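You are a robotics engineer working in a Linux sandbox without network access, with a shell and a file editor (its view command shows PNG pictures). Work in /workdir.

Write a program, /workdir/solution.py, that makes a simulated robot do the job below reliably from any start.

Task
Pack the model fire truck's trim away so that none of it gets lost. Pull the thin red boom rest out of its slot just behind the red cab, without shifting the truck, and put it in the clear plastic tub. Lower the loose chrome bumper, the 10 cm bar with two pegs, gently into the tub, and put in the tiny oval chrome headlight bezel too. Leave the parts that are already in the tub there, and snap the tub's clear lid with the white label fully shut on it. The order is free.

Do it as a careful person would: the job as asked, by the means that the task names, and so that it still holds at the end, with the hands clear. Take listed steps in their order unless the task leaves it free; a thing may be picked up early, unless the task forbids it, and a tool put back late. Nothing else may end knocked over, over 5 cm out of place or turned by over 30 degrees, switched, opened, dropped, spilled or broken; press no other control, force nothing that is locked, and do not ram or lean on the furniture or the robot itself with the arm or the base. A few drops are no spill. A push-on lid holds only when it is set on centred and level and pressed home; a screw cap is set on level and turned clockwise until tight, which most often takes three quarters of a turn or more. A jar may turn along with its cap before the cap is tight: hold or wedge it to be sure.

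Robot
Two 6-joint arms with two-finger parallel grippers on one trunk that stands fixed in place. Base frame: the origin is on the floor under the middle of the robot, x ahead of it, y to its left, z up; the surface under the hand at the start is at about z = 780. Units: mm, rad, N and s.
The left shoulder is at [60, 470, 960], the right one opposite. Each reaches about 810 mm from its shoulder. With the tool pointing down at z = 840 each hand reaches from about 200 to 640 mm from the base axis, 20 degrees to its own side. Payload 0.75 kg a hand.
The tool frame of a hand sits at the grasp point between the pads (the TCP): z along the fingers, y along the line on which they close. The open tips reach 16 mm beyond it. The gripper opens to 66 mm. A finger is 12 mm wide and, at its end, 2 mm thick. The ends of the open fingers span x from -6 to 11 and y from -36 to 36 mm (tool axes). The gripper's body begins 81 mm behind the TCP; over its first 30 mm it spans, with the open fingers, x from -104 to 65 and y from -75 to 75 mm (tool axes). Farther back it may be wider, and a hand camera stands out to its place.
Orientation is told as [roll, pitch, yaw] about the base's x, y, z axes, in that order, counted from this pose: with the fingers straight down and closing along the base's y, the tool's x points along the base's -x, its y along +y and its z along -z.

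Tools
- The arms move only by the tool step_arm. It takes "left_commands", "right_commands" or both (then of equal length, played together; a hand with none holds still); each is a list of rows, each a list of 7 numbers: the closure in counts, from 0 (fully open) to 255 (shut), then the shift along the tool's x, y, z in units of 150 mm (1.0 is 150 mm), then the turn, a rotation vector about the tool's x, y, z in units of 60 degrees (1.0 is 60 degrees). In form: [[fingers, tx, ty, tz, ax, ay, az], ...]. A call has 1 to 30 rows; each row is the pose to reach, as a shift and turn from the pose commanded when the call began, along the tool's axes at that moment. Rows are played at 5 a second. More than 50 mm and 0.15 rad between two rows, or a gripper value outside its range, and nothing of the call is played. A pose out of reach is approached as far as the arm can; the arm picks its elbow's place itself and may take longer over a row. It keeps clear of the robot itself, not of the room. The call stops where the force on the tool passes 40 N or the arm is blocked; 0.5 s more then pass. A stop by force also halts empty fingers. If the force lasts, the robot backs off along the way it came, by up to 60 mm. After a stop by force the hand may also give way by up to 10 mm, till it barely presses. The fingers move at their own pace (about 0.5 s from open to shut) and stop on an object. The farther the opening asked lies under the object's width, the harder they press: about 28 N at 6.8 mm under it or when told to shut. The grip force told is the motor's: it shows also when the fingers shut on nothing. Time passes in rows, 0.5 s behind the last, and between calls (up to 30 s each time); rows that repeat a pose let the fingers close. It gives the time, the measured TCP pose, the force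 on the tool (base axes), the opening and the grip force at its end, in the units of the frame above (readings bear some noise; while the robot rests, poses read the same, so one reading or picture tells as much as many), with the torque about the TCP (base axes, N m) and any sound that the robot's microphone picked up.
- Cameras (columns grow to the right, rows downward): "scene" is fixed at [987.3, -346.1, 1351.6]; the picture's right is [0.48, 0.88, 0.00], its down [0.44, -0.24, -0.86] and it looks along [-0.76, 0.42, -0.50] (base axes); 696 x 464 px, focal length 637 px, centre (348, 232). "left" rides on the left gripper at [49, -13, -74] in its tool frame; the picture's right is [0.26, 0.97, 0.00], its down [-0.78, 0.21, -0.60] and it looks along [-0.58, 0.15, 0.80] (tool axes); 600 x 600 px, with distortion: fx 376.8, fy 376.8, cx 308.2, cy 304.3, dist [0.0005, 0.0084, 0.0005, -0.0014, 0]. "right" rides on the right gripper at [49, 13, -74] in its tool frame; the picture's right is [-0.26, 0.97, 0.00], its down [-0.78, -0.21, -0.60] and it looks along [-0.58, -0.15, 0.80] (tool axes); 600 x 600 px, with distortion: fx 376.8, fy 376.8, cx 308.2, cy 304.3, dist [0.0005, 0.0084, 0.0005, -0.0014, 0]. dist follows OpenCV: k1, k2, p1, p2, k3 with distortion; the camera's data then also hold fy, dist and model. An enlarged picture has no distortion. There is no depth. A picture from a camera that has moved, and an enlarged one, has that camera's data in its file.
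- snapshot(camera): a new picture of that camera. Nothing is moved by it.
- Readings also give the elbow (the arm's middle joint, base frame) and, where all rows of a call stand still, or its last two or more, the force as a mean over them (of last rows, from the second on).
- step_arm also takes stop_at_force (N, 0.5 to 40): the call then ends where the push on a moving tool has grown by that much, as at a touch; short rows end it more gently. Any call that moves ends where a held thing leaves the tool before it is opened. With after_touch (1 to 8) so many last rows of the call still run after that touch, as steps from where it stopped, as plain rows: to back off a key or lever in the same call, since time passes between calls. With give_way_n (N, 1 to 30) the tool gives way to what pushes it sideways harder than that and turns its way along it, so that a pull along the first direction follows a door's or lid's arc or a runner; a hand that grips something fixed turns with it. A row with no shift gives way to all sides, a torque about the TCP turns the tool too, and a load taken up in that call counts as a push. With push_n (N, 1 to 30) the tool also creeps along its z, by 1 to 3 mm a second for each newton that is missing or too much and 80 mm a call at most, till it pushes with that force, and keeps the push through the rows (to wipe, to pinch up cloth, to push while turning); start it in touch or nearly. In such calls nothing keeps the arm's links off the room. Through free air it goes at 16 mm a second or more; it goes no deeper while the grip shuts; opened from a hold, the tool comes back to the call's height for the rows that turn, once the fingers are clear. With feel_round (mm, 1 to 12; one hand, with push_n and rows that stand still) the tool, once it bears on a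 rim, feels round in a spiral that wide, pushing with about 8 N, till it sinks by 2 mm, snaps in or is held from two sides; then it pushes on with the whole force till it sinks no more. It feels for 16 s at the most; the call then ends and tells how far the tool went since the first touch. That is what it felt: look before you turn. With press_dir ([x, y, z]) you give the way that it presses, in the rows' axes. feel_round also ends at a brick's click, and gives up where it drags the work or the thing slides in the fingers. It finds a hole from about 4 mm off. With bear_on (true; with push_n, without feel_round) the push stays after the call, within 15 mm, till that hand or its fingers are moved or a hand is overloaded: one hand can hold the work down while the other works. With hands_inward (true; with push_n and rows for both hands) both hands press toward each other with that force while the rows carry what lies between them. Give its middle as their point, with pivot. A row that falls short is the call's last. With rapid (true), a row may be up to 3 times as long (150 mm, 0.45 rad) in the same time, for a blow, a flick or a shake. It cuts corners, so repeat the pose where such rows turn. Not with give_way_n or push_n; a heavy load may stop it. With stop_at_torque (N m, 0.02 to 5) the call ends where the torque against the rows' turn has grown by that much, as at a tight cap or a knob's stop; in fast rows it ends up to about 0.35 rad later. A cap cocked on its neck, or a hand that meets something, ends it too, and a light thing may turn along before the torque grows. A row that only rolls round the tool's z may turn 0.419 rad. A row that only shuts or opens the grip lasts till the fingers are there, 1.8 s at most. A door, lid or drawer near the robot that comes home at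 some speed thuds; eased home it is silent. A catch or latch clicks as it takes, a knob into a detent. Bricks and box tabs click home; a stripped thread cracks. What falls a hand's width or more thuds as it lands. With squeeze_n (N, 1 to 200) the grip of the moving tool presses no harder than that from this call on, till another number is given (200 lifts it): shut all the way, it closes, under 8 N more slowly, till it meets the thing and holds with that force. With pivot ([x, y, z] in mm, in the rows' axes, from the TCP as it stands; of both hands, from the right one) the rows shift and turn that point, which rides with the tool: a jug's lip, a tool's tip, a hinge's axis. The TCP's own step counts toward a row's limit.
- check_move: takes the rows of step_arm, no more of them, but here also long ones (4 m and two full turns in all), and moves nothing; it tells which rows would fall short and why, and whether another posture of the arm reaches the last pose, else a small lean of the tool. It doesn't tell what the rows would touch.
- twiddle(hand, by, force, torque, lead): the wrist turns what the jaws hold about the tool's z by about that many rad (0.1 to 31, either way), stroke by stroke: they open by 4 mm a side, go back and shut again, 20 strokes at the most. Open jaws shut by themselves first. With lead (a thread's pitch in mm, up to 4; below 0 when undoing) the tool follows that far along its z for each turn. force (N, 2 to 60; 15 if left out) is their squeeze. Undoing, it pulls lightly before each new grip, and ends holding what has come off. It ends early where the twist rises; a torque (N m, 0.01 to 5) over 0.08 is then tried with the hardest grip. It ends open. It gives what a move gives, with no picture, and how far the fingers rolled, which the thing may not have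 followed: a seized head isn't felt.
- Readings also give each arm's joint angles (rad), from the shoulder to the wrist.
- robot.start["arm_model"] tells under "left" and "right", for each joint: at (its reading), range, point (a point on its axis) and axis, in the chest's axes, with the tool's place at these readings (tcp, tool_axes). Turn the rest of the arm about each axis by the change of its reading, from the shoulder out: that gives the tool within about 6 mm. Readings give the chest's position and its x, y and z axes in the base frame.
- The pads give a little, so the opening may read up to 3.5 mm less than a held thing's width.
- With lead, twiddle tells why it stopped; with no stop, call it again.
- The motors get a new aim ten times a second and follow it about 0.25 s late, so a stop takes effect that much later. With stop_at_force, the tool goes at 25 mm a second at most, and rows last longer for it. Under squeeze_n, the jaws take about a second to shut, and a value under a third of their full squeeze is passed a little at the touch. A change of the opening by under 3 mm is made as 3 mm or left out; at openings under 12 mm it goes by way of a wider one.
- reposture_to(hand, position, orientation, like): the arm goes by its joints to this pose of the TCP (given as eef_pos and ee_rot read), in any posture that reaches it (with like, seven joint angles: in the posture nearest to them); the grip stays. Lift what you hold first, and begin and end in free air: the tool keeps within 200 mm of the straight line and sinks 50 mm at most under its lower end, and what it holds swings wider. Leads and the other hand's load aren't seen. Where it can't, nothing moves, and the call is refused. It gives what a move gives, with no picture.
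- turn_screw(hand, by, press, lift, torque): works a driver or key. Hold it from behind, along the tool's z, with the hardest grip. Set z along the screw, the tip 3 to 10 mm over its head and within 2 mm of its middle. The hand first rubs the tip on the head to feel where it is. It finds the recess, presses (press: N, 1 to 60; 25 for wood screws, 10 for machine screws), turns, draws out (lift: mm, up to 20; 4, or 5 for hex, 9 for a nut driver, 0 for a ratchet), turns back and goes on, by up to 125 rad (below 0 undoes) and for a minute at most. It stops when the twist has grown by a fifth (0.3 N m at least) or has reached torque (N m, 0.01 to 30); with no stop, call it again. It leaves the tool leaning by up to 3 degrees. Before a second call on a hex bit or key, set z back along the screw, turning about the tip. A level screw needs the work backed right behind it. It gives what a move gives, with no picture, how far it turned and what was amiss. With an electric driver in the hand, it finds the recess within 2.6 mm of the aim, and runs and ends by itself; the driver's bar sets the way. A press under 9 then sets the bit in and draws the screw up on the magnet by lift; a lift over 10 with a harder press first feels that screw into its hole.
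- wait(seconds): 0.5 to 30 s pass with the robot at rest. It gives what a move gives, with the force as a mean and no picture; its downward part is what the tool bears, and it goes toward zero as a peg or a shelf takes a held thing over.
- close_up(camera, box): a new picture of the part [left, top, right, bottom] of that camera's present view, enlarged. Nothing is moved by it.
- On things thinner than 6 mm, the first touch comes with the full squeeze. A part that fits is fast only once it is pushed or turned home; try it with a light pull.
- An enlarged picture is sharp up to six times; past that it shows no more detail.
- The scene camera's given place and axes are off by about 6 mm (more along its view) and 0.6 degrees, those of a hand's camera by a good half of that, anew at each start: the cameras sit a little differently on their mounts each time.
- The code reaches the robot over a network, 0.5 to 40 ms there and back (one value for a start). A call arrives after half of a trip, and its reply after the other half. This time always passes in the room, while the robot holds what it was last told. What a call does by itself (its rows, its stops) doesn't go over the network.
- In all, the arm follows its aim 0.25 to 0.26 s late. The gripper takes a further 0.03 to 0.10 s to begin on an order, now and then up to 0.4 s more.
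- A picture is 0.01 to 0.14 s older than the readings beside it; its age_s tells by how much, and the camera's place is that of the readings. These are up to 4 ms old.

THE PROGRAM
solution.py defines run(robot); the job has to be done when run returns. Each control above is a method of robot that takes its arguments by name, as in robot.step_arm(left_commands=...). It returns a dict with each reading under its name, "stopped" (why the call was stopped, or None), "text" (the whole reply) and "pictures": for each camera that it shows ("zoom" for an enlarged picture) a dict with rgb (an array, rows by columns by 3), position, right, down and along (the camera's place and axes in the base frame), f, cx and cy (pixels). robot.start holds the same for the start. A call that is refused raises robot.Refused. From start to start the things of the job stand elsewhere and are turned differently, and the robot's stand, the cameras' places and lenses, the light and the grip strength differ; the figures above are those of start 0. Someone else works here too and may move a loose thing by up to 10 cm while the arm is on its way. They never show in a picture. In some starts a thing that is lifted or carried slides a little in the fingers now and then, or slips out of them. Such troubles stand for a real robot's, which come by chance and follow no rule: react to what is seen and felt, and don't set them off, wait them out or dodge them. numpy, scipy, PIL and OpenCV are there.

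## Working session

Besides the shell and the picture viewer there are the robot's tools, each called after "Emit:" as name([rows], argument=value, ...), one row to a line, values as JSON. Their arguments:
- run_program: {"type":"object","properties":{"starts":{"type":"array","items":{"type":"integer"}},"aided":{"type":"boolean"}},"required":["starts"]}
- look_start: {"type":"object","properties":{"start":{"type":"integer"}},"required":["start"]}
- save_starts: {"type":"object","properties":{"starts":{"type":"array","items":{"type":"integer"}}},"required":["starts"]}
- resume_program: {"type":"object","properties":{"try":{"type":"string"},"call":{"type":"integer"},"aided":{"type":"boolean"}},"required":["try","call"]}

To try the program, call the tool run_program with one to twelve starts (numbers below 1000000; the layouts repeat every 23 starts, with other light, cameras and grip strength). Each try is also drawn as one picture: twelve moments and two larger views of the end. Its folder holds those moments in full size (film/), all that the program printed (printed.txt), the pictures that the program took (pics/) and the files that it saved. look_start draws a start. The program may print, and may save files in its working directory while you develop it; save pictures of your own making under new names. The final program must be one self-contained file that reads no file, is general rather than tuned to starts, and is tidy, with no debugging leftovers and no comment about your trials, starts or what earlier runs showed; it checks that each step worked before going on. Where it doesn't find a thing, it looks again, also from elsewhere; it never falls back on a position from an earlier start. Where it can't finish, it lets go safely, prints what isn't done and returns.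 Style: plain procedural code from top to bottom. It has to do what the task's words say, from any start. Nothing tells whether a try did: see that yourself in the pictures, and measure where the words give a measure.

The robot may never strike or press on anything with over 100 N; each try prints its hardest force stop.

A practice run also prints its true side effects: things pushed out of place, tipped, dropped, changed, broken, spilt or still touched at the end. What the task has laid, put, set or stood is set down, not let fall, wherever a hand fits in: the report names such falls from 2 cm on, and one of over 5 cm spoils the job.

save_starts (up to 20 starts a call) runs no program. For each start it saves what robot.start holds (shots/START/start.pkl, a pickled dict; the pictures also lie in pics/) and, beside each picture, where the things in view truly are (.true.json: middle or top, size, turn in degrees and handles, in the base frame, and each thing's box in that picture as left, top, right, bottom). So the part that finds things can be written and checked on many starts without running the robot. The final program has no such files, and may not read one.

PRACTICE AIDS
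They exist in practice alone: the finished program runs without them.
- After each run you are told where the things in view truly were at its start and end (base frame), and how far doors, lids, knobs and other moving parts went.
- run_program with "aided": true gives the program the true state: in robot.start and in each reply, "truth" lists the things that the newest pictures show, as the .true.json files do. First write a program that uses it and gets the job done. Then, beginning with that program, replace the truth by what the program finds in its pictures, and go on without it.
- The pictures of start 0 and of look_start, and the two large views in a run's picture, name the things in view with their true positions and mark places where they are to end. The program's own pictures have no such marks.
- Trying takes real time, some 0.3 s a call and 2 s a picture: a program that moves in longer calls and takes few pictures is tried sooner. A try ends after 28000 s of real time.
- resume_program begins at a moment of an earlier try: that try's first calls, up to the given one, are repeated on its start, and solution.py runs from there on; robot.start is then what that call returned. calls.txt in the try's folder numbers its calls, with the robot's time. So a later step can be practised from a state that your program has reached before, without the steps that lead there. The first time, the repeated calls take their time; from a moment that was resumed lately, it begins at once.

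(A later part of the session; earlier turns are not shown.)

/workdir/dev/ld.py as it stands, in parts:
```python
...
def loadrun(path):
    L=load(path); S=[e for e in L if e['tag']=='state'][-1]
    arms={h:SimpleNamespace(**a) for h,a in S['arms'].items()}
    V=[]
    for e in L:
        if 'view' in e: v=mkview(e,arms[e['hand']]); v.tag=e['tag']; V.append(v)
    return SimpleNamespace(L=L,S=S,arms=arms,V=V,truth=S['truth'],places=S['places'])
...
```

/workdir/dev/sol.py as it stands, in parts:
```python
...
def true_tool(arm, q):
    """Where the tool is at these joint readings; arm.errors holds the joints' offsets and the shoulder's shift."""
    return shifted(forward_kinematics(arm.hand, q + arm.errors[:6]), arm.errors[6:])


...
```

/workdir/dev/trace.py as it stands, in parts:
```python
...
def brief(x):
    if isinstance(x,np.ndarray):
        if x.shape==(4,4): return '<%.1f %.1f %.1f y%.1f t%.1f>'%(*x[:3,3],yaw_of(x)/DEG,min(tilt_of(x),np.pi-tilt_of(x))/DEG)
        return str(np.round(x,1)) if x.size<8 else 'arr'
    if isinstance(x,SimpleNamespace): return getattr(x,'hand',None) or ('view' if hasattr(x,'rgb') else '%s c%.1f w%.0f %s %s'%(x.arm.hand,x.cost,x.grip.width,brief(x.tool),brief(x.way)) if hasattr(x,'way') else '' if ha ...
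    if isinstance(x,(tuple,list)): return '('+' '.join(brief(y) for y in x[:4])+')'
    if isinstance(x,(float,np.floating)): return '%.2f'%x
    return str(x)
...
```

Emit:
run_program(starts=[42,43,44,45,46,47], aided=true)

```text
start 42: the program ran to its end; ended at 440 s after 237 calls; force stops 0; side effects: none; picture: runs/032_start42/film.png
truly, at the start (base frame, mm): boom rest middle [638.0, 54.0, 854.0], turned -89.0 degrees; parts tub middle [371.0, 11.0, 805.0], turned -78.0 degrees; chrome bumper middle [396.0, 298.0, 792.0], turned -129.0 degrees; headlight bezel middle [247.0, 54.0, 782.0], turned -160.0 degrees; tub lid middle [380.0, -150.0, 783.0], turned -90.0 degrees; model extinguisher middle [330.0, -3.0, 785.0], turned -72.0 degrees; model extinguisher middle [327.0, 19.0, 785.0], turned -82.0 degrees; roof beacon middle [383.0, 34.0, 786.0], turned -82.0 degrees; roof beacon middle [388.0, 2.0, 786.0], turned -82.0 degrees; rear left wheel middle [608.0, -175.0, 804.0], turned to -0.0 degrees (shut 0.0, open 360.0); front left wheel middle [595.0, 104.0, 804.0], turned to -0.0 degrees (shut 0.0, open 360.0); truck cab middle [637.0, 128.0, 841.0], turned -89.0 degrees; model fire truck middle [640.0, -49.0, 824.0], turned -89.0 degrees; rear right wheel middle [677.0, -173.0, 804.0], turned to -0.0 degrees (shut 0.0, open 360.0); front right wheel middle [679.0, 106.0, 804.0], turned to -0.0 degrees (shut 0.0, open 360.0); magnifier head middle [651.0, 268.0, 1254.0], turned to -0.0 degrees (shut -15.0, open 60.0)
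truly, at the end (base frame, mm): boom rest middle [369.0, -24.0, 783.0], turned -120.0 degrees; parts tub middle [377.0, 10.0, 805.0], turned -73.0 degrees; chrome bumper middle [433.0, 26.0, 794.0], turned 16.0 degrees; headlight bezel middle [360.0, 27.0, 783.0], turned 16.0 degrees; wax tin middle [555.0, -480.0, 787.0], turned -90.0 degrees; cement brush middle [545.0, -661.0, 783.0], turned -92.0 degrees; dusting brush middle [507.0, -684.0, 785.0], turned -89.0 degrees; wide paint brush middle [580.0, -662.0, 784.0], turned -86.0 degrees; mixing cup middle [670.0, -570.0, 801.0], turned -90.0 degrees; fine paint brush middle [612.0, -661.0, 783.0], turned -89.0 degrees; mixing cup middle [695.0, -640.0, 801.0], turned -90.0 degrees; rear left wheel middle [608.0, -173.0, 804.0], turned to -5.6 degrees (shut 0.0, open 360.0)
truly, parts that move: rear left wheel turns from 0 (shut) to 360 (open) degrees: -0 at the start, -5.6 to -0 on the way, -5.6 at the end; front left wheel turns from 0 (shut) to 360 (open) degrees: -0 at the start, -5.6 to 0.5 on the way, -5.6 at the end; rear right wheel turns from 0 (shut) to 360 (open) degrees: -0 at the start, -5.6 to -0 on the way, -5.6 at the end; front right wheel turns from 0 (shut) to 360 (open) degrees: -0 at the start, -5.6 to 0.5 on the way, -5.6 at the end; magnifier head turns from -15 (shut) to 60 (open) degrees: -0 at the start, -0 to -0 on the way, -0 at the end; clothes peg leg turns from 0 (shut) to 14 (open) degrees: -0 at the start, -0 to -0 on the way, -0 at the end; clothes peg leg turns from 0 (shut) to 14 (open) degrees: -0 at the start, -0 to -0 on the way, -0 at the end; clothes peg leg turns from 0 (shut) to 14 (open) degrees: -0 at the start, -0 to -0 on the way, -0 at the end
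The trim is in the tub and the lid is shut.
 230   425s        !! stopped None ['heard: snap']

start 43: the program ran to its end; ended at 399 s after 218 calls; force stops 0; side effects: none; picture: runs/032_start43/film.png
truly, at the start (base frame, mm): boom rest middle [638.0, 103.0, 854.0], turned -89.0 degrees; parts tub middle [371.0, 86.0, 805.0], turned -130.0 degrees; chrome bumper middle [403.0, 315.0, 792.0], turned -24.0 degrees; headlight bezel middle [279.0, 259.0, 782.0], turned -38.0 degrees; roof beacon middle [374.0, 67.0, 786.0], turned -134.0 degrees; tub lid middle [380.0, -100.0, 783.0], turned -90.0 degrees; roof beacon middle [397.0, 90.0, 786.0], turned -134.0 degrees; model extinguisher middle [335.0, 109.0, 785.0], turned -124.0 degrees; model extinguisher middle [350.0, 126.0, 785.0], turned -134.0 degrees; model fire truck middle [640.0, 1.0, 824.0], turned -89.0 degrees; rear left wheel middle [608.0, -125.0, 804.0], turned to -0.0 degrees (shut 0.0, open 360.0); front left wheel middle [595.0, 154.0, 804.0], turned to -0.0 degrees (shut 0.0, open 360.0); truck cab middle [637.0, 178.0, 841.0], turned -89.0 degrees
truly, at the end (base frame, mm): boom rest middle [336.0, 72.0, 783.0], turned 60.0 degrees; parts tub middle [370.0, 87.0, 805.0], turned -130.0 degrees; chrome bumper middle [415.0, 51.0, 794.0], turned -40.0 degrees; headlight bezel middle [378.0, 110.0, 783.0], turned -40.0 degrees; wax tin middle [555.0, -430.0, 787.0], turned -90.0 degrees; dusting brush middle [507.0, -634.0, 785.0], turned -89.0 degrees; cement brush middle [545.0, -611.0, 783.0], turned -92.0 degrees; wide paint brush middle [580.0, -612.0, 784.0], turned -86.0 degrees; fine paint brush middle [612.0, -611.0, 783.0], turned -89.0 degrees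; mixing cup middle [670.0, -520.0, 801.0], turned -90.0 degrees; model extinguisher middle [349.0, 127.0, 785.0], turned -134.0 degrees; tub lid middle [370.0, 87.0, 828.0], turned -130.0 degrees; model extinguisher middle [334.0, 110.0, 785.0], turned -124.0 degrees; truck cab middle [637.0, 180.0, 841.0], turned -89.0 degrees; roof beacon middle [396.0, 92.0, 786.0], turned -135.0 degrees; mixing cup middle [695.0, -590.0, 801.0], turned -90.0 degrees
truly, parts that move: rear left wheel turns from 0 (shut) to 360 (open) degrees: -0 at the start, -5.6 to -0 on the way, -5.6 at the end; front left wheel turns from 0 (shut) to 360 (open) degrees: -0 at the start, -5.6 to 1.6 on the way, -5.6 at the end; clothes peg leg turns from 0 (shut) to 14 (open) degrees: -0 at the start, -0 to -0 on the way, -0 at the end; clothes peg leg turns from 0 (shut) to 14 (open) degrees: -0 at the start, -0 to -0 on the way, -0 at the end; clothes peg leg turns from 0 (shut) to 14 (open) degrees: -0 at the start, -0 to -0 on the way, -0 at the end; clothes peg leg turns from 0 (shut) to 14 (open) degrees: -0 at the start, -0 to -0 on the way, -0 at the end
The trim is in the tub and the lid is shut.
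 211   382s        !! stopped None ['heard: snap']

start 44: the program ran to its end; ended at 437 s after 227 calls; force stops 0; side effects: none; picture: runs/032_start44/film.png
truly, at the start (base frame, mm): boom rest middle [638.0, 103.0, 854.0], turned -89.0 degrees; parts tub middle [405.0, 85.0, 805.0], turned 6.0 degrees; chrome bumper middle [426.0, 392.0, 792.0], turned 43.0 degrees; headlight bezel middle [343.0, 211.0, 782.0], turned -135.0 degrees; tub lid middle [380.0, -100.0, 783.0], turned -90.0 degrees; model extinguisher middle [392.0, 42.0, 785.0], turned 2.0 degrees; model extinguisher middle [414.0, 43.0, 785.0], turned 12.0 degrees; roof beacon middle [383.0, 100.0, 786.0], turned 2.0 degrees; roof beacon middle [416.0, 101.0, 786.0], turned 2.0 degrees; truck cab middle [637.0, 178.0, 841.0], turned -89.0 degrees; front left wheel middle [595.0, 154.0, 804.0], turned to -0.0 degrees (shut 0.0, open 360.0); clothes peg leg middle [521.0, 640.0, 790.0], turned to -0.0 degrees (shut 0.0, open 14.0); clothes peg middle [520.0, 635.0, 784.0], turned -95.0 degrees; clothes peg leg middle [550.0, 640.0, 790.0], turned to -0.0 degrees (shut 0.0, open 14.0); clothes peg middle [550.0, 635.0, 784.0], turned -87.0 degrees; rear left wheel middle [608.0, -125.0, 804.0], turned to -0.0 degrees (shut 0.0, open 360.0)
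truly, at the end (base frame, mm): boom rest middle [437.0, 66.0, 783.0], turned -180.0 degrees; parts tub middle [401.0, 83.0, 805.0], turned 6.0 degrees; chrome bumper middle [393.0, 138.0, 794.0], turned 111.0 degrees; headlight bezel middle [390.0, 71.0, 783.0], turned -84.0 degrees; wax tin middle [555.0, -430.0, 787.0], turned -90.0 degrees; clothes peg leg middle [521.0, 640.0, 790.0], turned to -0.0 degrees (shut 0.0, open 14.0); dusting brush middle [507.0, -634.0, 785.0], turned -89.0 degrees; clothes peg middle [520.0, 635.0, 784.0], turned -95.0 degrees; cement brush middle [545.0, -611.0, 783.0], turned -92.0 degrees; clothes peg leg middle [550.0, 640.0, 790.0], turned to -0.0 degrees (shut 0.0, open 14.0); clothes peg middle [550.0, 635.0, 784.0], turned -87.0 degrees; wide paint brush middle [580.0, -612.0, 784.0], turned -86.0 degrees; clothes peg leg middle [579.0, 640.0, 790.0], turned to -0.0 degrees (shut 0.0, open 14.0); clothes peg middle [580.0, 635.0, 784.0], turned -79.0 degrees; fine paint brush middle [612.0, -611.0, 783.0], turned -89.0 degrees; mixing cup middle [670.0, -520.0, 801.0], turned -90.0 degrees
truly, parts that move: front left wheel turns from 0 (shut) to 360 (open) degrees: -0 at the start, -5.6 to -0 on the way, -5.6 at the end; clothes peg leg turns from 0 (shut) to 14 (open) degrees: -0 at the start, -0 to -0 on the way, -0 at the end; clothes peg leg turns from 0 (shut) to 14 (open) degrees: -0 at the start, -0 to -0 on the way, -0 at the end; rear left wheel turns from 0 (shut) to 360 (open) degrees: -0 at the start, -5.6 to -0 on the way, -5.6 at the end; clothes peg leg turns from 0 (shut) to 14 (open) degrees: -0 at the start, -0 to -0 on the way, -0 at the end
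The trim is in the tub and the lid is shut.
 220   420s        !! stopped None ['heard: snap']

start 45: the program ran to its end; ended at 397 s after 216 calls; force stops 4, the hardest at 40 N; side effects: none; picture: runs/032_start45/film.png
truly, at the start (base frame, mm): boom rest middle [638.0, 53.0, 854.0], turned -89.0 degrees; parts tub middle [393.0, 28.0, 805.0], turned -101.0 degrees; chrome bumper middle [443.0, 263.0, 792.0], turned 13.0 degrees; headlight bezel middle [364.0, 278.0, 782.0], turned 102.0 degrees; model extinguisher middle [350.0, 31.0, 785.0], turned -95.0 degrees; tub lid middle [380.0, -150.0, 783.0], turned -90.0 degrees; model extinguisher middle [356.0, 52.0, 785.0], turned -105.0 degrees; roof beacon middle [405.0, 13.0, 786.0], turned -105.0 degrees; magnifier head middle [652.0, 268.0, 1254.0], turned to -0.0 degrees (shut -15.0, open 60.0); roof beacon middle [413.0, 44.0, 786.0], turned -105.0 degrees; truck cab middle [637.0, 128.0, 841.0], turned -89.0 degrees; front left wheel middle [595.0, 104.0, 804.0], turned to -0.0 degrees (shut 0.0, open 360.0)
truly, at the end (base frame, mm): boom rest middle [367.0, 5.0, 783.0], turned -127.0 degrees; parts tub middle [391.0, 33.0, 805.0], turned -100.0 degrees; chrome bumper middle [429.0, 30.0, 794.0], turned -161.0 degrees; headlight bezel middle [387.0, 54.0, 783.0], turned 169.0 degrees; clothes peg leg middle [521.0, 590.0, 790.0], turned to -0.0 degrees (shut 0.0, open 14.0); clothes peg middle [520.0, 585.0, 784.0], turned -95.0 degrees; wax tin middle [555.0, -480.0, 787.0], turned -90.0 degrees; cement brush middle [545.0, -661.0, 783.0], turned -92.0 degrees; dusting brush middle [507.0, -684.0, 785.0], turned -89.0 degrees; wide paint brush middle [580.0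, -662.0, 784.0], turned -86.0 degrees; fine paint brush middle [612.0, -661.0, 783.0], turned -89.0 degrees; mixing cup middle [670.0, -570.0, 801.0], turned -90.0 degrees; magnifier head middle [652.0, 268.0, 1254.0], turned to -0.0 degrees (shut -15.0, open 60.0)
truly, parts that move: magnifier head turns from -15 (shut) to 60 (open) degrees: -0 at the start, -0 to -0 on the way, -0 at the end; front left wheel turns from 0 (shut) to 360 (open) degrees: -0 at the start, -2.5 to 4.9 on the way, -2.5 at the end; clothes peg leg turns from 0 (shut) to 14 (open) degrees: -0 at the start, -0 to -0 on the way, -0 at the end; clothes peg leg turns from 0 (shut) to 14 (open) degrees: -0 at the start, -0 to -0 on the way, -0 at the end; clothes peg leg turns from 0 (shut) to 14 (open) degrees: -0 at the start, -0 to -0 on the way, -0 at the end; rear left wheel turns from 0 (shut) to 360 (open) degrees: -0 at the start, -2.5 to -0 on the way, -2.5 at the end; clothes peg leg turns from 0 (shut) to 14 (open) degrees: -0 at the start, -0 to -0 on the way, -0 at the end; front right wheel turns from 0 (shut) to 360 (open) degrees: -2.5 at the start, -2.5 to -2.5 on the way, -2.5 at the end
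The trim is in the tub and the lid is shut.
nd): the force on the tool passed its limit at 40 N (the readings are from after the stop); the 
  81   166s      !! stopped stopped in row 6 (left hand): the force on the tool passed its limit at 40 N (the readings are from after the stop); the c
  83   167s      !! stopped stopped in row 4 (left hand): the force on the tool passed its limit at 40 N (the readings are from after the stop); the c
  86   172s       !! stopped stopped in row 17 (left hand): the force on the tool passed its limit at 40 N (the readings are from after the stop); the
 209   380s        !! stopped None ['heard: snap']

start 46: the program ran to its end; ended at 414 s after 224 calls; force stops 0; side effects: none; picture: runs/032_start46/film.png
truly, at the start (base frame, mm): boom rest middle [638.0, 53.0, 854.0], turned -89.0 degrees; parts tub middle [414.0, 41.0, 805.0], turned -124.0 degrees; chrome bumper middle [376.0, 179.0, 792.0], turned -89.0 degrees; headlight bezel middle [433.0, 264.0, 782.0], turned -26.0 degrees; tub lid middle [380.0, -150.0, 783.0], turned -90.0 degrees; roof beacon middle [419.0, 23.0, 786.0], turned -128.0 degrees; model extinguisher middle [376.0, 61.0, 785.0], turned -118.0 degrees; roof beacon middle [439.0, 48.0, 786.0], turned -128.0 degrees; model extinguisher middle [389.0, 78.0, 785.0], turned -128.0 degrees; rear left wheel middle [608.0, -175.0, 804.0], turned to -0.0 degrees (shut 0.0, open 360.0); model fire truck middle [640.0, -49.0, 824.0], turned -89.0 degrees; front left wheel middle [595.0, 104.0, 804.0], turned to -0.0 degrees (shut 0.0, open 360.0); magnifier head middle [652.0, 268.0, 1254.0], turned to -0.0 degrees (shut -15.0, open 60.0); truck cab middle [637.0, 128.0, 841.0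], turned -89.0 degrees; front right wheel middle [679.0, 106.0, 804.0], turned to -0.0 degrees (shut 0.0, open 360.0)
truly, at the end (base frame, mm): boom rest middle [373.0, 28.0, 783.0], turned -123.0 degrees; parts tub middle [410.0, 46.0, 805.0], turned -124.0 degrees; chrome bumper middle [443.0, 22.0, 794.0], turned 175.0 degrees; headlight bezel middle [415.0, 68.0, 783.0], turned -34.0 degrees; clothes peg leg middle [521.0, 590.0, 790.0], turned to -0.0 degrees (shut 0.0, open 14.0); clothes peg middle [520.0, 585.0, 784.0], turned -95.0 degrees; wax tin middle [555.0, -480.0, 787.0], turned -90.0 degrees; clothes peg leg middle [550.0, 590.0, 790.0], turned to -0.0 degrees (shut 0.0, open 14.0); clothes peg middle [550.0, 585.0, 784.0], turned -87.0 degrees; clothes peg leg middle [579.0, 590.0, 790.0], turned to -0.0 degrees (shut 0.0, open 14.0); clothes peg middle [580.0, 585.0, 784.0], turned -79.0 degrees; cement brush middle [545.0, -661.0, 783.0], turned -92.0 degrees; dusting brush middle [507.0, -684.0, 785.0], turned -89.0 degrees; wide paint brush middle [580.0, -662.0, 784.0], turned -86.0 degrees; fine paint brush middle [612.0, -661.0, 783.0], turned -89.0 degrees; mixing cup middle [670.0, -570.0, 801.0], turned -90.0 degrees
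truly, parts that move: rear left wheel turns from 0 (shut) to 360 (open) degrees: -0 at the start, -0 to 5.6 on the way, 5.6 at the end; front left wheel turns from 0 (shut) to 360 (open) degrees: -0 at the start, -0 to 5.6 on the way, 5.6 at the end; magnifier head turns from -15 (shut) to 60 (open) degrees: -0 at the start, -0 to -0 on the way, -0 at the end; front right wheel turns from 0 (shut) to 360 (open) degrees: -0 at the start, -0 to 5.6 on the way, 5.6 at the end; clothes peg leg turns from 0 (shut) to 14 (open) degrees: -0 at the start, -0 to -0 on the way, -0 at the end; clothes peg leg turns from 0 (shut) to 14 (open) degrees: -0 at the start, -0 to -0 on the way, -0 at the end; clothes peg leg turns from 0 (shut) to 14 (open) degrees: -0 at the start, -0 to -0 on the way, -0 at the end; clothes peg leg turns from 0 (shut) to 14 (open) degrees: -0 at the start, -0 to -0 on the way, -0 at the end
The trim is in the tub and the lid is shut.
 217   398s        !! stopped None ['heard: snap']

start 47: the program ran to its end; ended at 402 s after 210 calls; force stops 0; side effects: none; picture: runs/032_start47/film.png
truly, at the start (base frame, mm): boom rest middle [638.0, 53.0, 854.0], turned -89.0 degrees; parts tub middle [378.0, 47.0, 805.0], turned 162.0 degrees; chrome bumper middle [458.0, 224.0, 792.0], turned 156.0 degrees; headlight bezel middle [248.0, 230.0, 782.0], turned -175.0 degrees; roof beacon middle [392.0, 25.0, 786.0], turned 158.0 degrees; roof beacon middle [362.0, 37.0, 786.0], turned 158.0 degrees; tub lid middle [380.0, -150.0, 783.0], turned -90.0 degrees; model extinguisher middle [407.0, 81.0, 785.0], turned 158.0 degrees; model extinguisher middle [386.0, 89.0, 785.0], turned 168.0 degrees; model fire truck middle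 [640.0, -49.0, 824.0], turned -89.0 degrees; rear left wheel middle [608.0, -175.0, 804.0], turned to -0.0 degrees (shut 0.0, open 360.0); front left wheel middle [595.0, 104.0, 804.0], turned to -0.0 degrees (shut 0.0, open 360.0); truck cab middle [637.0, 128.0, 841.0], turned -89.0 degrees
truly, at the end (base frame, mm): boom rest middle [351.0, 72.0, 783.0], turned 149.0 degrees; parts tub middle [377.0, 47.0, 805.0], turned 163.0 degrees; chrome bumper middle [361.0, -8.0, 794.0], turned -107.0 degrees; headlight bezel middle [395.0, 52.0, 783.0], turned -107.0 degrees; wax tin middle [555.0, -480.0, 787.0], turned -90.0 degrees; cement brush middle [545.0, -661.0, 783.0], turned -92.0 degrees; dusting brush middle [507.0, -684.0, 785.0], turned -89.0 degrees; wide paint brush middle [580.0, -662.0, 784.0], turned -86.0 degrees; fine paint brush middle [612.0, -661.0, 783.0], turned -89.0 degrees; mixing cup middle [670.0, -570.0, 801.0], turned -90.0 degrees; model extinguisher middle [385.0, 89.0, 785.0], turned 169.0 degrees
truly, parts that move: rear left wheel turns from 0 (shut) to 360 (open) degrees: -0 at the start, -0 to 5.6 on the way, 5.6 at the end; front left wheel turns from 0 (shut) to 360 (open) degrees: -0 at the start, -0 to 5.4 on the way, 5.4 at the end; clothes peg leg turns from 0 (shut) to 14 (open) degrees: -0 at the start, -0 to -0 on the way, -0 at the end; clothes peg leg turns from 0 (shut) to 14 (open) degrees: -0 at the start, -0 to -0 on the way, -0 at the end; clothes peg leg turns from 0 (shut) to 14 (open) degrees: -0 at the start, -0 to -0 on the way, -0 at the end; clothes peg leg turns from 0 (shut) to 14 (open) degrees: -0 at the start, -0 to -0 on the way, -0 at the end
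The trim is in the tub and the lid is shut.
 203   386s        !! stopped None ['heard: snap']
```

```bash
cd /workdir; python3 dev/digest.py 032; sed -n 8,50p runs/032_start45/trace.txt | cut -c1-260
```

```text
032_start42 cal@ ['37'] bot.89 bur.44 bur.61 bot.90 bel.78 bel.77
   take lbu:14.1 lbo:2.7 rbe:6.8 rli:7.6 | afar ++++++++++ | TTTTTT insp TTTT
    arr!116 SETT [4.5 2.5 6.8 4.9] NUDGE [1.7 1.2 1.9 1.4] P19T [0.8 0.3 1. 0.5]
032_start43 cal@ ['37'] bot.88 bur.64 bot.90 bel.80
   take lbu:14.1 lbo:2.4 lbe:6.6 lli:7.8 | afar +++++++-++ | TTTTTT insp TTTT
    SETT [1.6 1.8 1.6 1.8] P19T [0.3 0.7 0.3 0.6]
032_start44 cal@ ['37'] bot.87 bur.66 bot.88 bel.70 bel.72
   take lbu:14.3 lbo:2.5 lbe:6.9 rli:7.6 | afar ++++++++++ | TTTTTT insp TTTT
    arr!108 SETT [3.5 5.2 3.1 4.8] NUDGE [2. 2.2 1.3 1.4] P16T [0.8 0.9 0.1 0.2]
032_start45 cal@ ['37'] bot.87 bur.54 bot.74 bot.89 bot.91 bel.77 bel.79
   take lbu:14.1 lbo:2.2 lbe:6.6 rli:7.6 | afar ++++++++-+ | TTTTTT insp TTTT
    arr!72 FSTOP@78 FSTOP@81 FSTOP@83 FSTOP@86 SETT [1.7 2. 1.3 1.6] P19T [0.5 0.9 0.1 0.5]
032_start46 cal@ ['39'] bot.87 bur.60 bot.89 bel.84
   take lbu:14.2 lbo:2.5 lbe:6.7 rli:7.7 | afar ++-+++++-+ | TTTTTT insp TTTT
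    SETT [4.8 3.8 5.7 4.8] NUDGE [2.1 2.6 1.3 1.8] P22T [1.1 1.6 0.3 0.8]
032_start47 cal@ ['37'] bot.90 bur.56 bot.90 bel.80
   take lbu:14.2 lbo:2.6 lbe:6.8 rli:7.7 | afar ++++++++++ | TTTTTT insp TTTT
    SETT [1.8 2. 2.4 2.6] P19T [0.5 0.8 1.2 1.4]
  51   107s  tub_off_from_afar  -> [-3.5  0.2 -0.1] 
  51   107s inspect_tub  -> True ('[-3.5  0.2 -0.1]', 1032, None)
  51   107s   likely_places  (view view view view) bumper -> (<432.0 267.1 780.0 y-75.4 t0.0>) 
  51   107s    best_grasp  bumper <432.0 267.1 780.0 y-75.4 t0.0> -> left c5.0 w15 <432.8 264.2 798.0 y104.6 t0.0> [ 0.6 -0.2 -0.8] 
  54   120s     match_closely view bumper <430.0 268.1 780.0 y-75.4 t0.0> -> (0.54 <431.3 268.6 780.0 y-76.6 t0.0>) 
  54   120s    confirm  view bumper [432.  267.1 780. ] (110 110) -> <431.3 268.6 780.0 y-76.6 t0.0> 
  60   129s    arrive left <432.0 265.7 799.5 y103.4 t0.0> [ 0.6 -0.2 -0.8] -> True off [-0.2 -0.1 -1. ] F [-13.   7.   4.]
  62   132s    take left bumper <431.3 268.6 780.0 y-76.6 t0.0> 14.60 -> True tip [433.8 267.8 781.8] open 14.1 F [-13.   7.   5.]
  62   132s   grip_lying  bumper <432.0 267.1 780.0 y-75.4 t0.0> -> left 
  62   132s  pick  bumper -> left 
  63   134s   lift_clear  left -> True 
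  64   134s        TRUTH chrome bumper [447.0, 263.0, 803.0] 13.0 0
  64   134s    tub_off_from_afar  -> [-3.6  0.2 -0.1] 
  64   134s   tub_in_place  -> True 
  72   154s   arrive left <441.9 37.5 799.9 y-70.0 t0.0> [-0. -0. -1.] -> False off [-0.3 -0.7 -4.1] F [-12.  14.   9.]
  73   154s        TRUTH chrome bumper [431.0, 25.0, 794.0] -161.0 2
  73   154s    tub_off_from_afar  -> [-3.5  0.2 -0.1] 
  73   154s   tub_in_place  -> True 
  77   160s   let_go left 21.10 -> None tip [442.   35.9 850.8] open 21.1 F [ 18. -20.  -3.]
  77   160s  stow  left -> True 
  78   163s       !! stopped stopped in row 9 (left hand): the force on the tool passed its limit at 40 N (the readings are from after the stop); the commanded pose is now the measured one []
  80   164s    refit_ring  view tub -> True <395.6 34.4 780.1 y170.1 t0.0>
  80   164s   find_ring  left tub -> view 
  81   166s      !! stopped stopped in row 6 (left hand): the force on the tool passed its limit at 40 N (the readings are from after the stop); the commanded pose is now the measured one []
  83   167s      !! stopped stopped in row 4 (left hand): the force on the tool passed its limit at 40 N (the readings are from after the stop); the commanded pose is now the measured one []
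  85   167s   tub_off_from_afar  -> [-3.3 -0.  -0.1] 
  85   167s  inspect_tub  -> True ('[-3.3 -0.  -0.1]', 3747, None)
  85   167s pack  bumper -> True 
  86   172s       !! stopped stopped in row 17 (left hand): the force on the tool passed its limit at 40 N (the readings are from after the stop); the commanded pose is now the measured one []
  88   172s     match_closely view boom rest in its slot <580.2 85.7 780.0 y25.0 t0.0> -> (0.74 <581.7 86.1 780.0 y25.0 t0.0>) 
  88   172s    confirm  view boom rest in its slot [641.2  63.7 780. ] (90 130) arr -> <581.7 86.1 780.0 y25.0 t0.0> 
  93   182s     match_closely view boom rest in its slot <638.7 62.1 780.0 y0.0 t0.0> -> (0.89 <638.4 61.8 780.0 y2.2 t0.0>) 
  93   182s    confirm  view boom rest in its slot [581.7  86.1 780. ] (90 130) arr -> <638.4 61.8 780.0 y2.2 t0.0> 
  96   185s     match_closely view boom rest in its slot <640.4 62.8 780.0 y0.0 t0.0> -> (0.91 <640.1 62.8 780.0 y2.2 t0.0>) 
  96   185s    confirm  view boom rest in its slot [638.4  61.8 780. ] (90 130) arr -> <640.1 62.8 780.0 y2.2 t0.0> 
 102   194s    arrive left <612.9 61.8 871.7 y2.2 t47.0> [ 0.6  0.  -0.8] -> True off [ 0.4  0.8 -0.4] F [-23.  24.   2.]
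 103   195s    take left boom rest <640.0 64.3 849.8 y2.2 t90.0> 3.00 -> True tip [627.2  60.8 863.7] open 2.2 F [-21.  21.   1.]
 103   195s   grip_in_slot  -> left 
 103   195s  pick  boom rest -> left 
 105   203s   lift_clear  left -> True 
 106   203s        TRUTH boom rest [540.0, 49.0, 891.0] -89.0 1
 106   203s    tub_off_from_afar  -> [-3.2 -0.  -0.1] 
 106   203s   tub_in_place  -> True 
```

```bash
cd /workdir; cat dev/ld.py; sed -n 74,90p runs/032_start45/calls.txt; cd dev; python3 - <<'E'
from ld import *
R=loadrun('032_start45')
for i,v in enumerate(R.V):
    print(i,v.tag,v.arm.hand,brief(true_tool(v.arm,v.q)) if 'brief' in globals() else (np.round(true_tool(v.arm,v.q)[:3,3]),np.round(v.q,2)))
E
```

```text
from sol import *
import glob,time
np.set_printoptions(precision=2,suppress=True,linewidth=200)
def load(path): return pickle.load(open(f'/workdir/runs/{path}/log.pkl','rb'))
def mkarm(hand): return SimpleNamespace(hand=hand,mount=nominal_mount(hand),errors=np.zeros(9),mount_known=True)
def mkview(e,arm=None):
    v=SimpleNamespace(**e['view']); v.shade=None
    if arm is None:
        arm=mkarm(e['hand']); arm.mount=e['mount']; arm.errors=e['errors']
    v.camera=true_tool(arm,v.q)@arm.mount
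    v.arm=arm
    return v
def loadrun(path):
    L=load(path); S=[e for e in L if e['tag']=='state'][-1]
    arms={h:SimpleNamespace(**a) for h,a in S['arms'].items()}
    V=[]
    for e in L:
        if 'view' in e: v=mkview(e,arms[e['hand']]); v.tag=e['tag']; V.append(v)
    return SimpleNamespace(L=L,S=S,arms=arms,V=V,truth=S['truth'],places=S['places'])
def save(name,im): cv2.imwrite(name,np.nan_to_num(im)[...,::-1].clip(0,255).astype(np.uint8) if im.ndim==3 else im)
def tile(ims,cols,size=None):
    if size: ims=[cv2.resize(np.nan_to_num(i),(size,int(size*i.shape[0]/i.shape[1])),interpolation=cv2.INTER_AREA) for i in ims]
    ims=[np.dstack([i]*3) if i.ndim==2 else i for i in ims]
    h=max(i.shape[0] for i in ims); w=max(i.shape[1] for i in ims)
    ims=[np.pad(np.nan_to_num(i),((0,h-i.shape[0]),(0,w-i.shape[1]),(0,0))) for i in ims]
    while len(ims)%cols: ims.append(ims[0]*0)
    return np.vstack([np.hstack(ims[i:i+cols]) for i in range(0,len(ims),cols)])
def dots(im,px,col=(255,0,0),r=1):
    for p in np.asarray(px).reshape(-1,2): cv2.circle(im,(int(round(p[0])),int(round(p[1]))),r,col,-1)
def text(im,s,at=(4,16),col=(255,255,0),sc=.5): cv2.putText(im,s,at,0,sc,col,1,cv2.LINE_AA)
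def ray(v,px):
    d=np.r_[(np.array(px,float)-v.centre)/v.focal,1]; return v.camera[:3,3],unit(v.camera[:3,:3]@d)
def tri(obs):
    A=np.zeros((3,3)); b=np.zeros(3)
    for v,px in obs:
        o,d=ray(v,px); M=np.eye(3)-np.outer(d,d); A+=M; b+=M@o
    p=np.linalg.solve(A,b); return p,np.array([np.linalg.norm(np.cross(p-ray(v,px)[0],ray(v,px)[1])) for v,px in obs])
74 155.8 s step_arm
75 157.1 s step_arm
76 158.8 s step_arm
77 160.5 s step_arm
78 162.7 s step_arm
79 164.4 s step_arm
80 164.4 s snapshot
81 166.1 s step_arm
82 166.1 s snapshot
83 167.4 s step_arm
84 167.4 s snapshot
85 167.6 s close_up
86 171.6 s step_arm
87 171.6 s snapshot
88 171.8 s close_up
89 176.8 s step_arm
90 181.5 s step_arm
0 survey left (array([ 345.,  350., 1031.]), array([-0.37, -0.04,  1.73, -0.06,  1.61, -0.37]))
1 survey left (array([ 353.,  196., 1031.]), array([-0.72,  0.25,  1.34, -0.1 ,  1.68, -0.73]))
2 survey left (array([ 313.,   32., 1028.]), array([-1.07,  0.58,  0.83,  0.02,  1.73, -1.07]))
3 survey right (array([ 352., -328., 1034.]), array([ 0.39, -0.05,  1.72,  0.05,  1.62,  0.4 ]))
4 survey right (array([ 348., -171., 1033.]), array([0.73, 0.24, 1.35, 0.1 , 1.67, 0.74]))
5 survey right (array([ 301.,  -13., 1026.]), array([ 1.08,  0.55,  0.88, -0.02,  1.7 ,  1.07]))
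6 calibrate left (array([390.,  15., 941.]), array([-1.08,  0.78,  0.79,  0.34,  1.52,  1.76]))
7 calibrate left (array([406., 132., 944.]), array([-0.64,  0.39,  1.48, -0.41,  1.15,  1.31]))
8 calibrate left (array([372.,  63., 946.]), array([-0.94,  0.52,  1.21,  0.01,  1.3 , -0.02]))
9 calibrate left (array([296.,  28., 945.]), array([-1.24,  0.45,  1.38,  0.41,  1.19, -1.32]))
10 calibrate left (array([399.,  27., 949.]), array([-0.89,  0.73,  0.83, -0.13,  1.49, -2.21]))
11 calibrate right (array([407.,  13., 949.]), array([0.85, 0.75, 0.83, 0.27, 1.39, 2.11]))
12 calibrate right (array([ 277., -132.,  944.]), array([ 1.16,  0.12,  1.87, -0.43,  1.09,  1.48]))
13 calibrate right (array([ 396., -141.,  948.]), array([0.76, 0.57, 1.12, 0.  , 1.7 , 0.02]))
14 calibrate right (array([ 389., -271.,  949.]), array([ 0.34,  0.04,  1.97,  0.45,  1.06, -1.5 ]))
15 calibrate right (array([372.,  15., 946.]), array([ 1.08,  0.67,  0.97, -0.29,  1.33, -2.11]))
16 find_truck left (array([571.,  62., 957.]), array([-0.86,  0.78,  0.91,  0.73,  0.96,  1.97]))
17 find_truck left (array([571.,  62., 957.]), array([-0.86,  0.78,  0.91,  0.73,  0.96,  1.97]))
18 find_ring left (array([370.,  54., 958.]), array([-0.95,  0.64,  0.96,  0.01,  1.55, -0.07]))
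19 inspect_tub left (array([400.,  54., 957.]), array([-0.94,  0.71,  0.83,  0.09,  1.59,  1.34]))
20 inspect_tub left (array([352.,  17., 944.]), array([-1.04,  0.68,  0.94,  0.07,  1.47, -1.22]))
21 grip_lying left (array([432., 272., 864.]), array([-0.5 ,  0.37,  1.74, -0.02,  1.01,  0.79]))
22 grip_lying left (array([432., 272., 864.]), array([-0.5 ,  0.37,  1.74, -0.02,  1.01,  0.79]))
23 find_ring left (array([436.,  43., 934.]), array([-0.87,  0.93,  0.51, -0.  ,  1.7 , -2.57]))
24 inspect_tub left (array([433.,  43., 923.]), array([-0.87,  0.93,  0.54,  0.01,  1.68, -2.3 ]))
25 inspect_tub left (array([425.,  43., 925.]), array([-0.88,  0.9 ,  0.58,  0.01,  1.68, -2.21]))
26 grip_in_slot left (array([471.,  48., 911.]), array([-0.88,  0.91,  0.64,  0.19,  1.5 , -1.03]))
27 grip_in_slot left (array([471.,  48., 911.]), array([-0.88,  0.91,  0.64,  0.19,  1.5 , -1.03]))
28 grip_in_slot left (array([530.,  47., 913.]), array([-0.98,  1.09,  0.46,  0.8 ,  1.45,  1.65]))
29 grip_in_slot left (array([530.,  47., 913.]), array([-0.98,  1.09,  0.46,  0.8 ,  1.44,  1.65]))
30 grip_in_slot left (array([579.,  50., 913.]), array([-0.87,  0.91,  0.83,  0.75,  0.96,  1.91]))
31 grip_in_slot left (array([579.,  50., 913.]), array([-0.87,  0.91,  0.82,  0.75,  0.96,  1.91]))
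32 find_ring left (array([368.,  52., 964.]), array([-0.95,  0.63,  0.96, -0.01,  1.55, -0.07]))
33 inspect_tub left (array([402.,  50., 953.]), array([-0.94,  0.73,  0.8 ,  0.09,  1.59,  1.34]))
34 inspect_tub left (array([354.,  17., 943.]), array([-1.04,  0.68,  0.93,  0.07,  1.48, -1.21]))
35 grip_lying left (array([365., 290., 863.]), array([-0.54,  0.19,  2.03, -0.02,  0.9 ,  1.  ]))
36 grip_lying left (array([365., 290., 863.]), array([-0.54,  0.19,  2.03, -0.02,  0.9 ,  1.  ]))
37 grip_lying left (array([362., 292., 861.]), array([-0.55,  0.19,  2.04, -0.01,  0.9 ,  0.82]))
38 grip_lying left (array([362., 292., 861.]), array([-0.55,  0.19,  2.04, -0.01,  0.9 ,  0.82]))
39 find_ring left (array([370.,  51., 969.]), array([-0.95,  0.62,  0.95, -0.  ,  1.56, -0.07]))
40 inspect_tub left (array([402.,  55., 953.]), array([-0.93,  0.72,  0.83,  0.09,  1.59,  1.34]))
41 inspect_tub left (array([355.,  18., 943.]), array([-1.04,  0.68,  0.93,  0.07,  1.48, -1.21]))
42 find_ring right (array([ 376., -143.,  959.]), array([ 0.81,  0.52,  1.17, -0.05,  1.72,  0.05]))
43 grip_lid right (array([ 378., -204.,  878.]), array([ 0.7 ,  0.33,  1.75, -0.05,  1.11,  0.71]))
44 set_lid_on left (array([363., 171., 982.]), array([-0.66,  0.06,  1.83, -0.35,  0.94,  0.85]))
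45 set_lid_on left (array([364., 170., 983.]), array([-0.67,  0.06,  1.82, -0.35,  0.94,  0.85]))
46 lid_on_tub right (array([ 360., -103.,  985.]), array([ 0.78,  0.19,  1.65,  0.25,  1.02, -0.73]))
47 lid_on_tub right (array([ 356., -104.,  971.]), array([ 0.79,  0.2 ,  1.67,  0.25,  1.  , -0.72]))
```

```bash
cd /workdir; grep -h -o -E "F \[[^]]*\]" runs/032_start45/trace.txt | tr '\n' ' '; echo; for r in runs/02[78]_* runs/03[0-2]_*; do python3 - $r <<'E'
import sys,re,numpy as np
F=[np.array(m.split(),float) for l in open(sys.argv[1]+'/trace.txt') if 'bear_down' not in l for m in re.findall(r'F \[([^]]*)\]',l)]
n=np.linalg.norm(F,axis=1); print(sys.argv[1], 'max %.0f median %.0f'%(n.max(),np.median(n)), sum('force on the tool' in l for l in open(sys.argv[1]+'/trace.txt')))
E
done
```

```text
F [-13.   7.   4.] F [-13.   7.   5.] F [-12.  14.   9.] F [ 18. -20.  -3.] F [-23.  24.   2.] F [-21.  21.   1.] F [-10.  18.   5.] F [ 0.  2. -9.] F [-11.   6.   5.] F [-6.  2.  6.] F [ 2. -5.  5.] F [-2.  3. -9.] F [-10.  -8.   4.] F [-8. -6.  4.] F [-14. -18.   0.] F [ 2.  2. -8.] F [-12.  15.   2.] F [ 0. -2.  7.] F [-1.  1.  9.] F [ 8. -9. 14.] F [ 3. -4. 13.] F [-2.  3. 16.] F [ 12. -16.  24.] F [0. 2. 2.] 
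runs/027_start10 max 31 median 15 0
runs/027_start11 max 31 median 13 0
runs/027_start6 max 30 median 12 0
runs/027_start7 max 33 median 11 0
runs/027_start8 max 31 median 11 0
runs/027_start9 max 30 median 11 0
runs/028_start12 max 33 median 13 0
runs/028_start13 max 30 median 11 0
runs/028_start14 max 26 median 12 0
runs/028_start15 max 36 median 13 0
runs/030_start15 max 37 median 13 0
runs/030_start16 max 31 median 15 0
runs/030_start17 max 27 median 11 0
runs/030_start18 max 28 median 12 0
runs/031_start15 max 31 median 13 0
runs/031_start16 max 28 median 14 0
runs/031_start17 max 28 median 13 0
runs/031_start19 max 30 median 14 6
runs/032_start42 max 29 median 14 0
runs/032_start43 max 30 median 12 0
runs/032_start44 max 25 median 13 0
runs/032_start45 max 33 median 15 4
runs/032_start46 max 24 median 12 0
runs/032_start47 max 29 median 12 0
```

```bash
cd /workdir; for r in runs/02[0-9]_* runs/03[0-2]_*; do [ -f $r/trace.txt ] && echo -n "$(basename $r) $(grep -m1 -E 'arrive .* t47.0>' $r/trace.txt | sed -E 's/.*arrive (\w+) <([0-9.]+) ([-0-9.]+).*F (.*)/\1 \2 \3 \4/') | "; done | fold -w 200
```

```text
021_start0 left 606.7 53.7 [-20.  21.   2.] | 022_start0 left 606.7 53.4 [-20.  22.   3.] | 022_start1 left 610.9 56.7 [-16.  16.   3.] | 022_start2 left 610.4 50.4 [-20.  18.   3.] | 022_start3 left 
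604.4 53.2 [-14.  14.   4.] | 022_start4 left 609.9 96.8 [-17.  13.   3.] | 022_start5 left 611.7 54.5 [-21.  23.   2.] | 027_start10 right 614.9 -146.5 [-16. -11.   3.] | 027_start11 left 605.7 49.9 
[-21.  22.   3.] | 027_start6 left 613.9 54.6 [-21.  22.   2.] | 027_start7 left 611.7 52.6 [-23.  23.   2.] | 027_start8 left 619.7 49.3 [-21.  23.   2.] | 027_start9 left 612.7 49.9 [-21.  21.   3.]
 | 028_start12 left 609.9 50.9 [-23.  23.   1.] | 028_start13 left 614.9 50.9 [-21.  21.   2.] | 028_start14 left 615.4 57.6 [-18.  19.   3.] | 028_start15 left 608.2 104.9 [-18.  17.   1.] | 029_star
t12 left 610.2 50.1 [-23.  22.   2.] | 029_start14 left 614.7 57.1 [-19.  19.   2.] | 030_start15 left 607.9 104.9 [-17.  14.   3.] | 030_start16 left 613.4 56.2 [-22.  22.   2.] | 030_start17 left 60
8.4 53.4 [-19.  19.   4.] | 030_start18 left 611.2 55.1 [-20.  20.   2.] | 031_start15 left 607.9 104.4 [-16.  14.   4.] | 031_start16 left 614.2 56.5 [-20.  20.   3.] | 031_start17 left 608.9 53.6 [-
19.  20.   2.] | 031_start19 left 607.7 37.8 [-21.  21.   2.] | 032_start42 left 607.7 38.9 [-20.  21.   2.] | 032_start43 left 608.4 109.9 [-15.  13.   4.] | 032_start44 left 616.9 99.9 [-17.  12.   
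2.] | 032_start45 left 612.9 61.8 [-23.  24.   2.] | 032_start46 left 605.9 54.4 [-8.  9.  2.] | 032_start47 left 611.4 55.8 [-19.  22.   3.] | 
```

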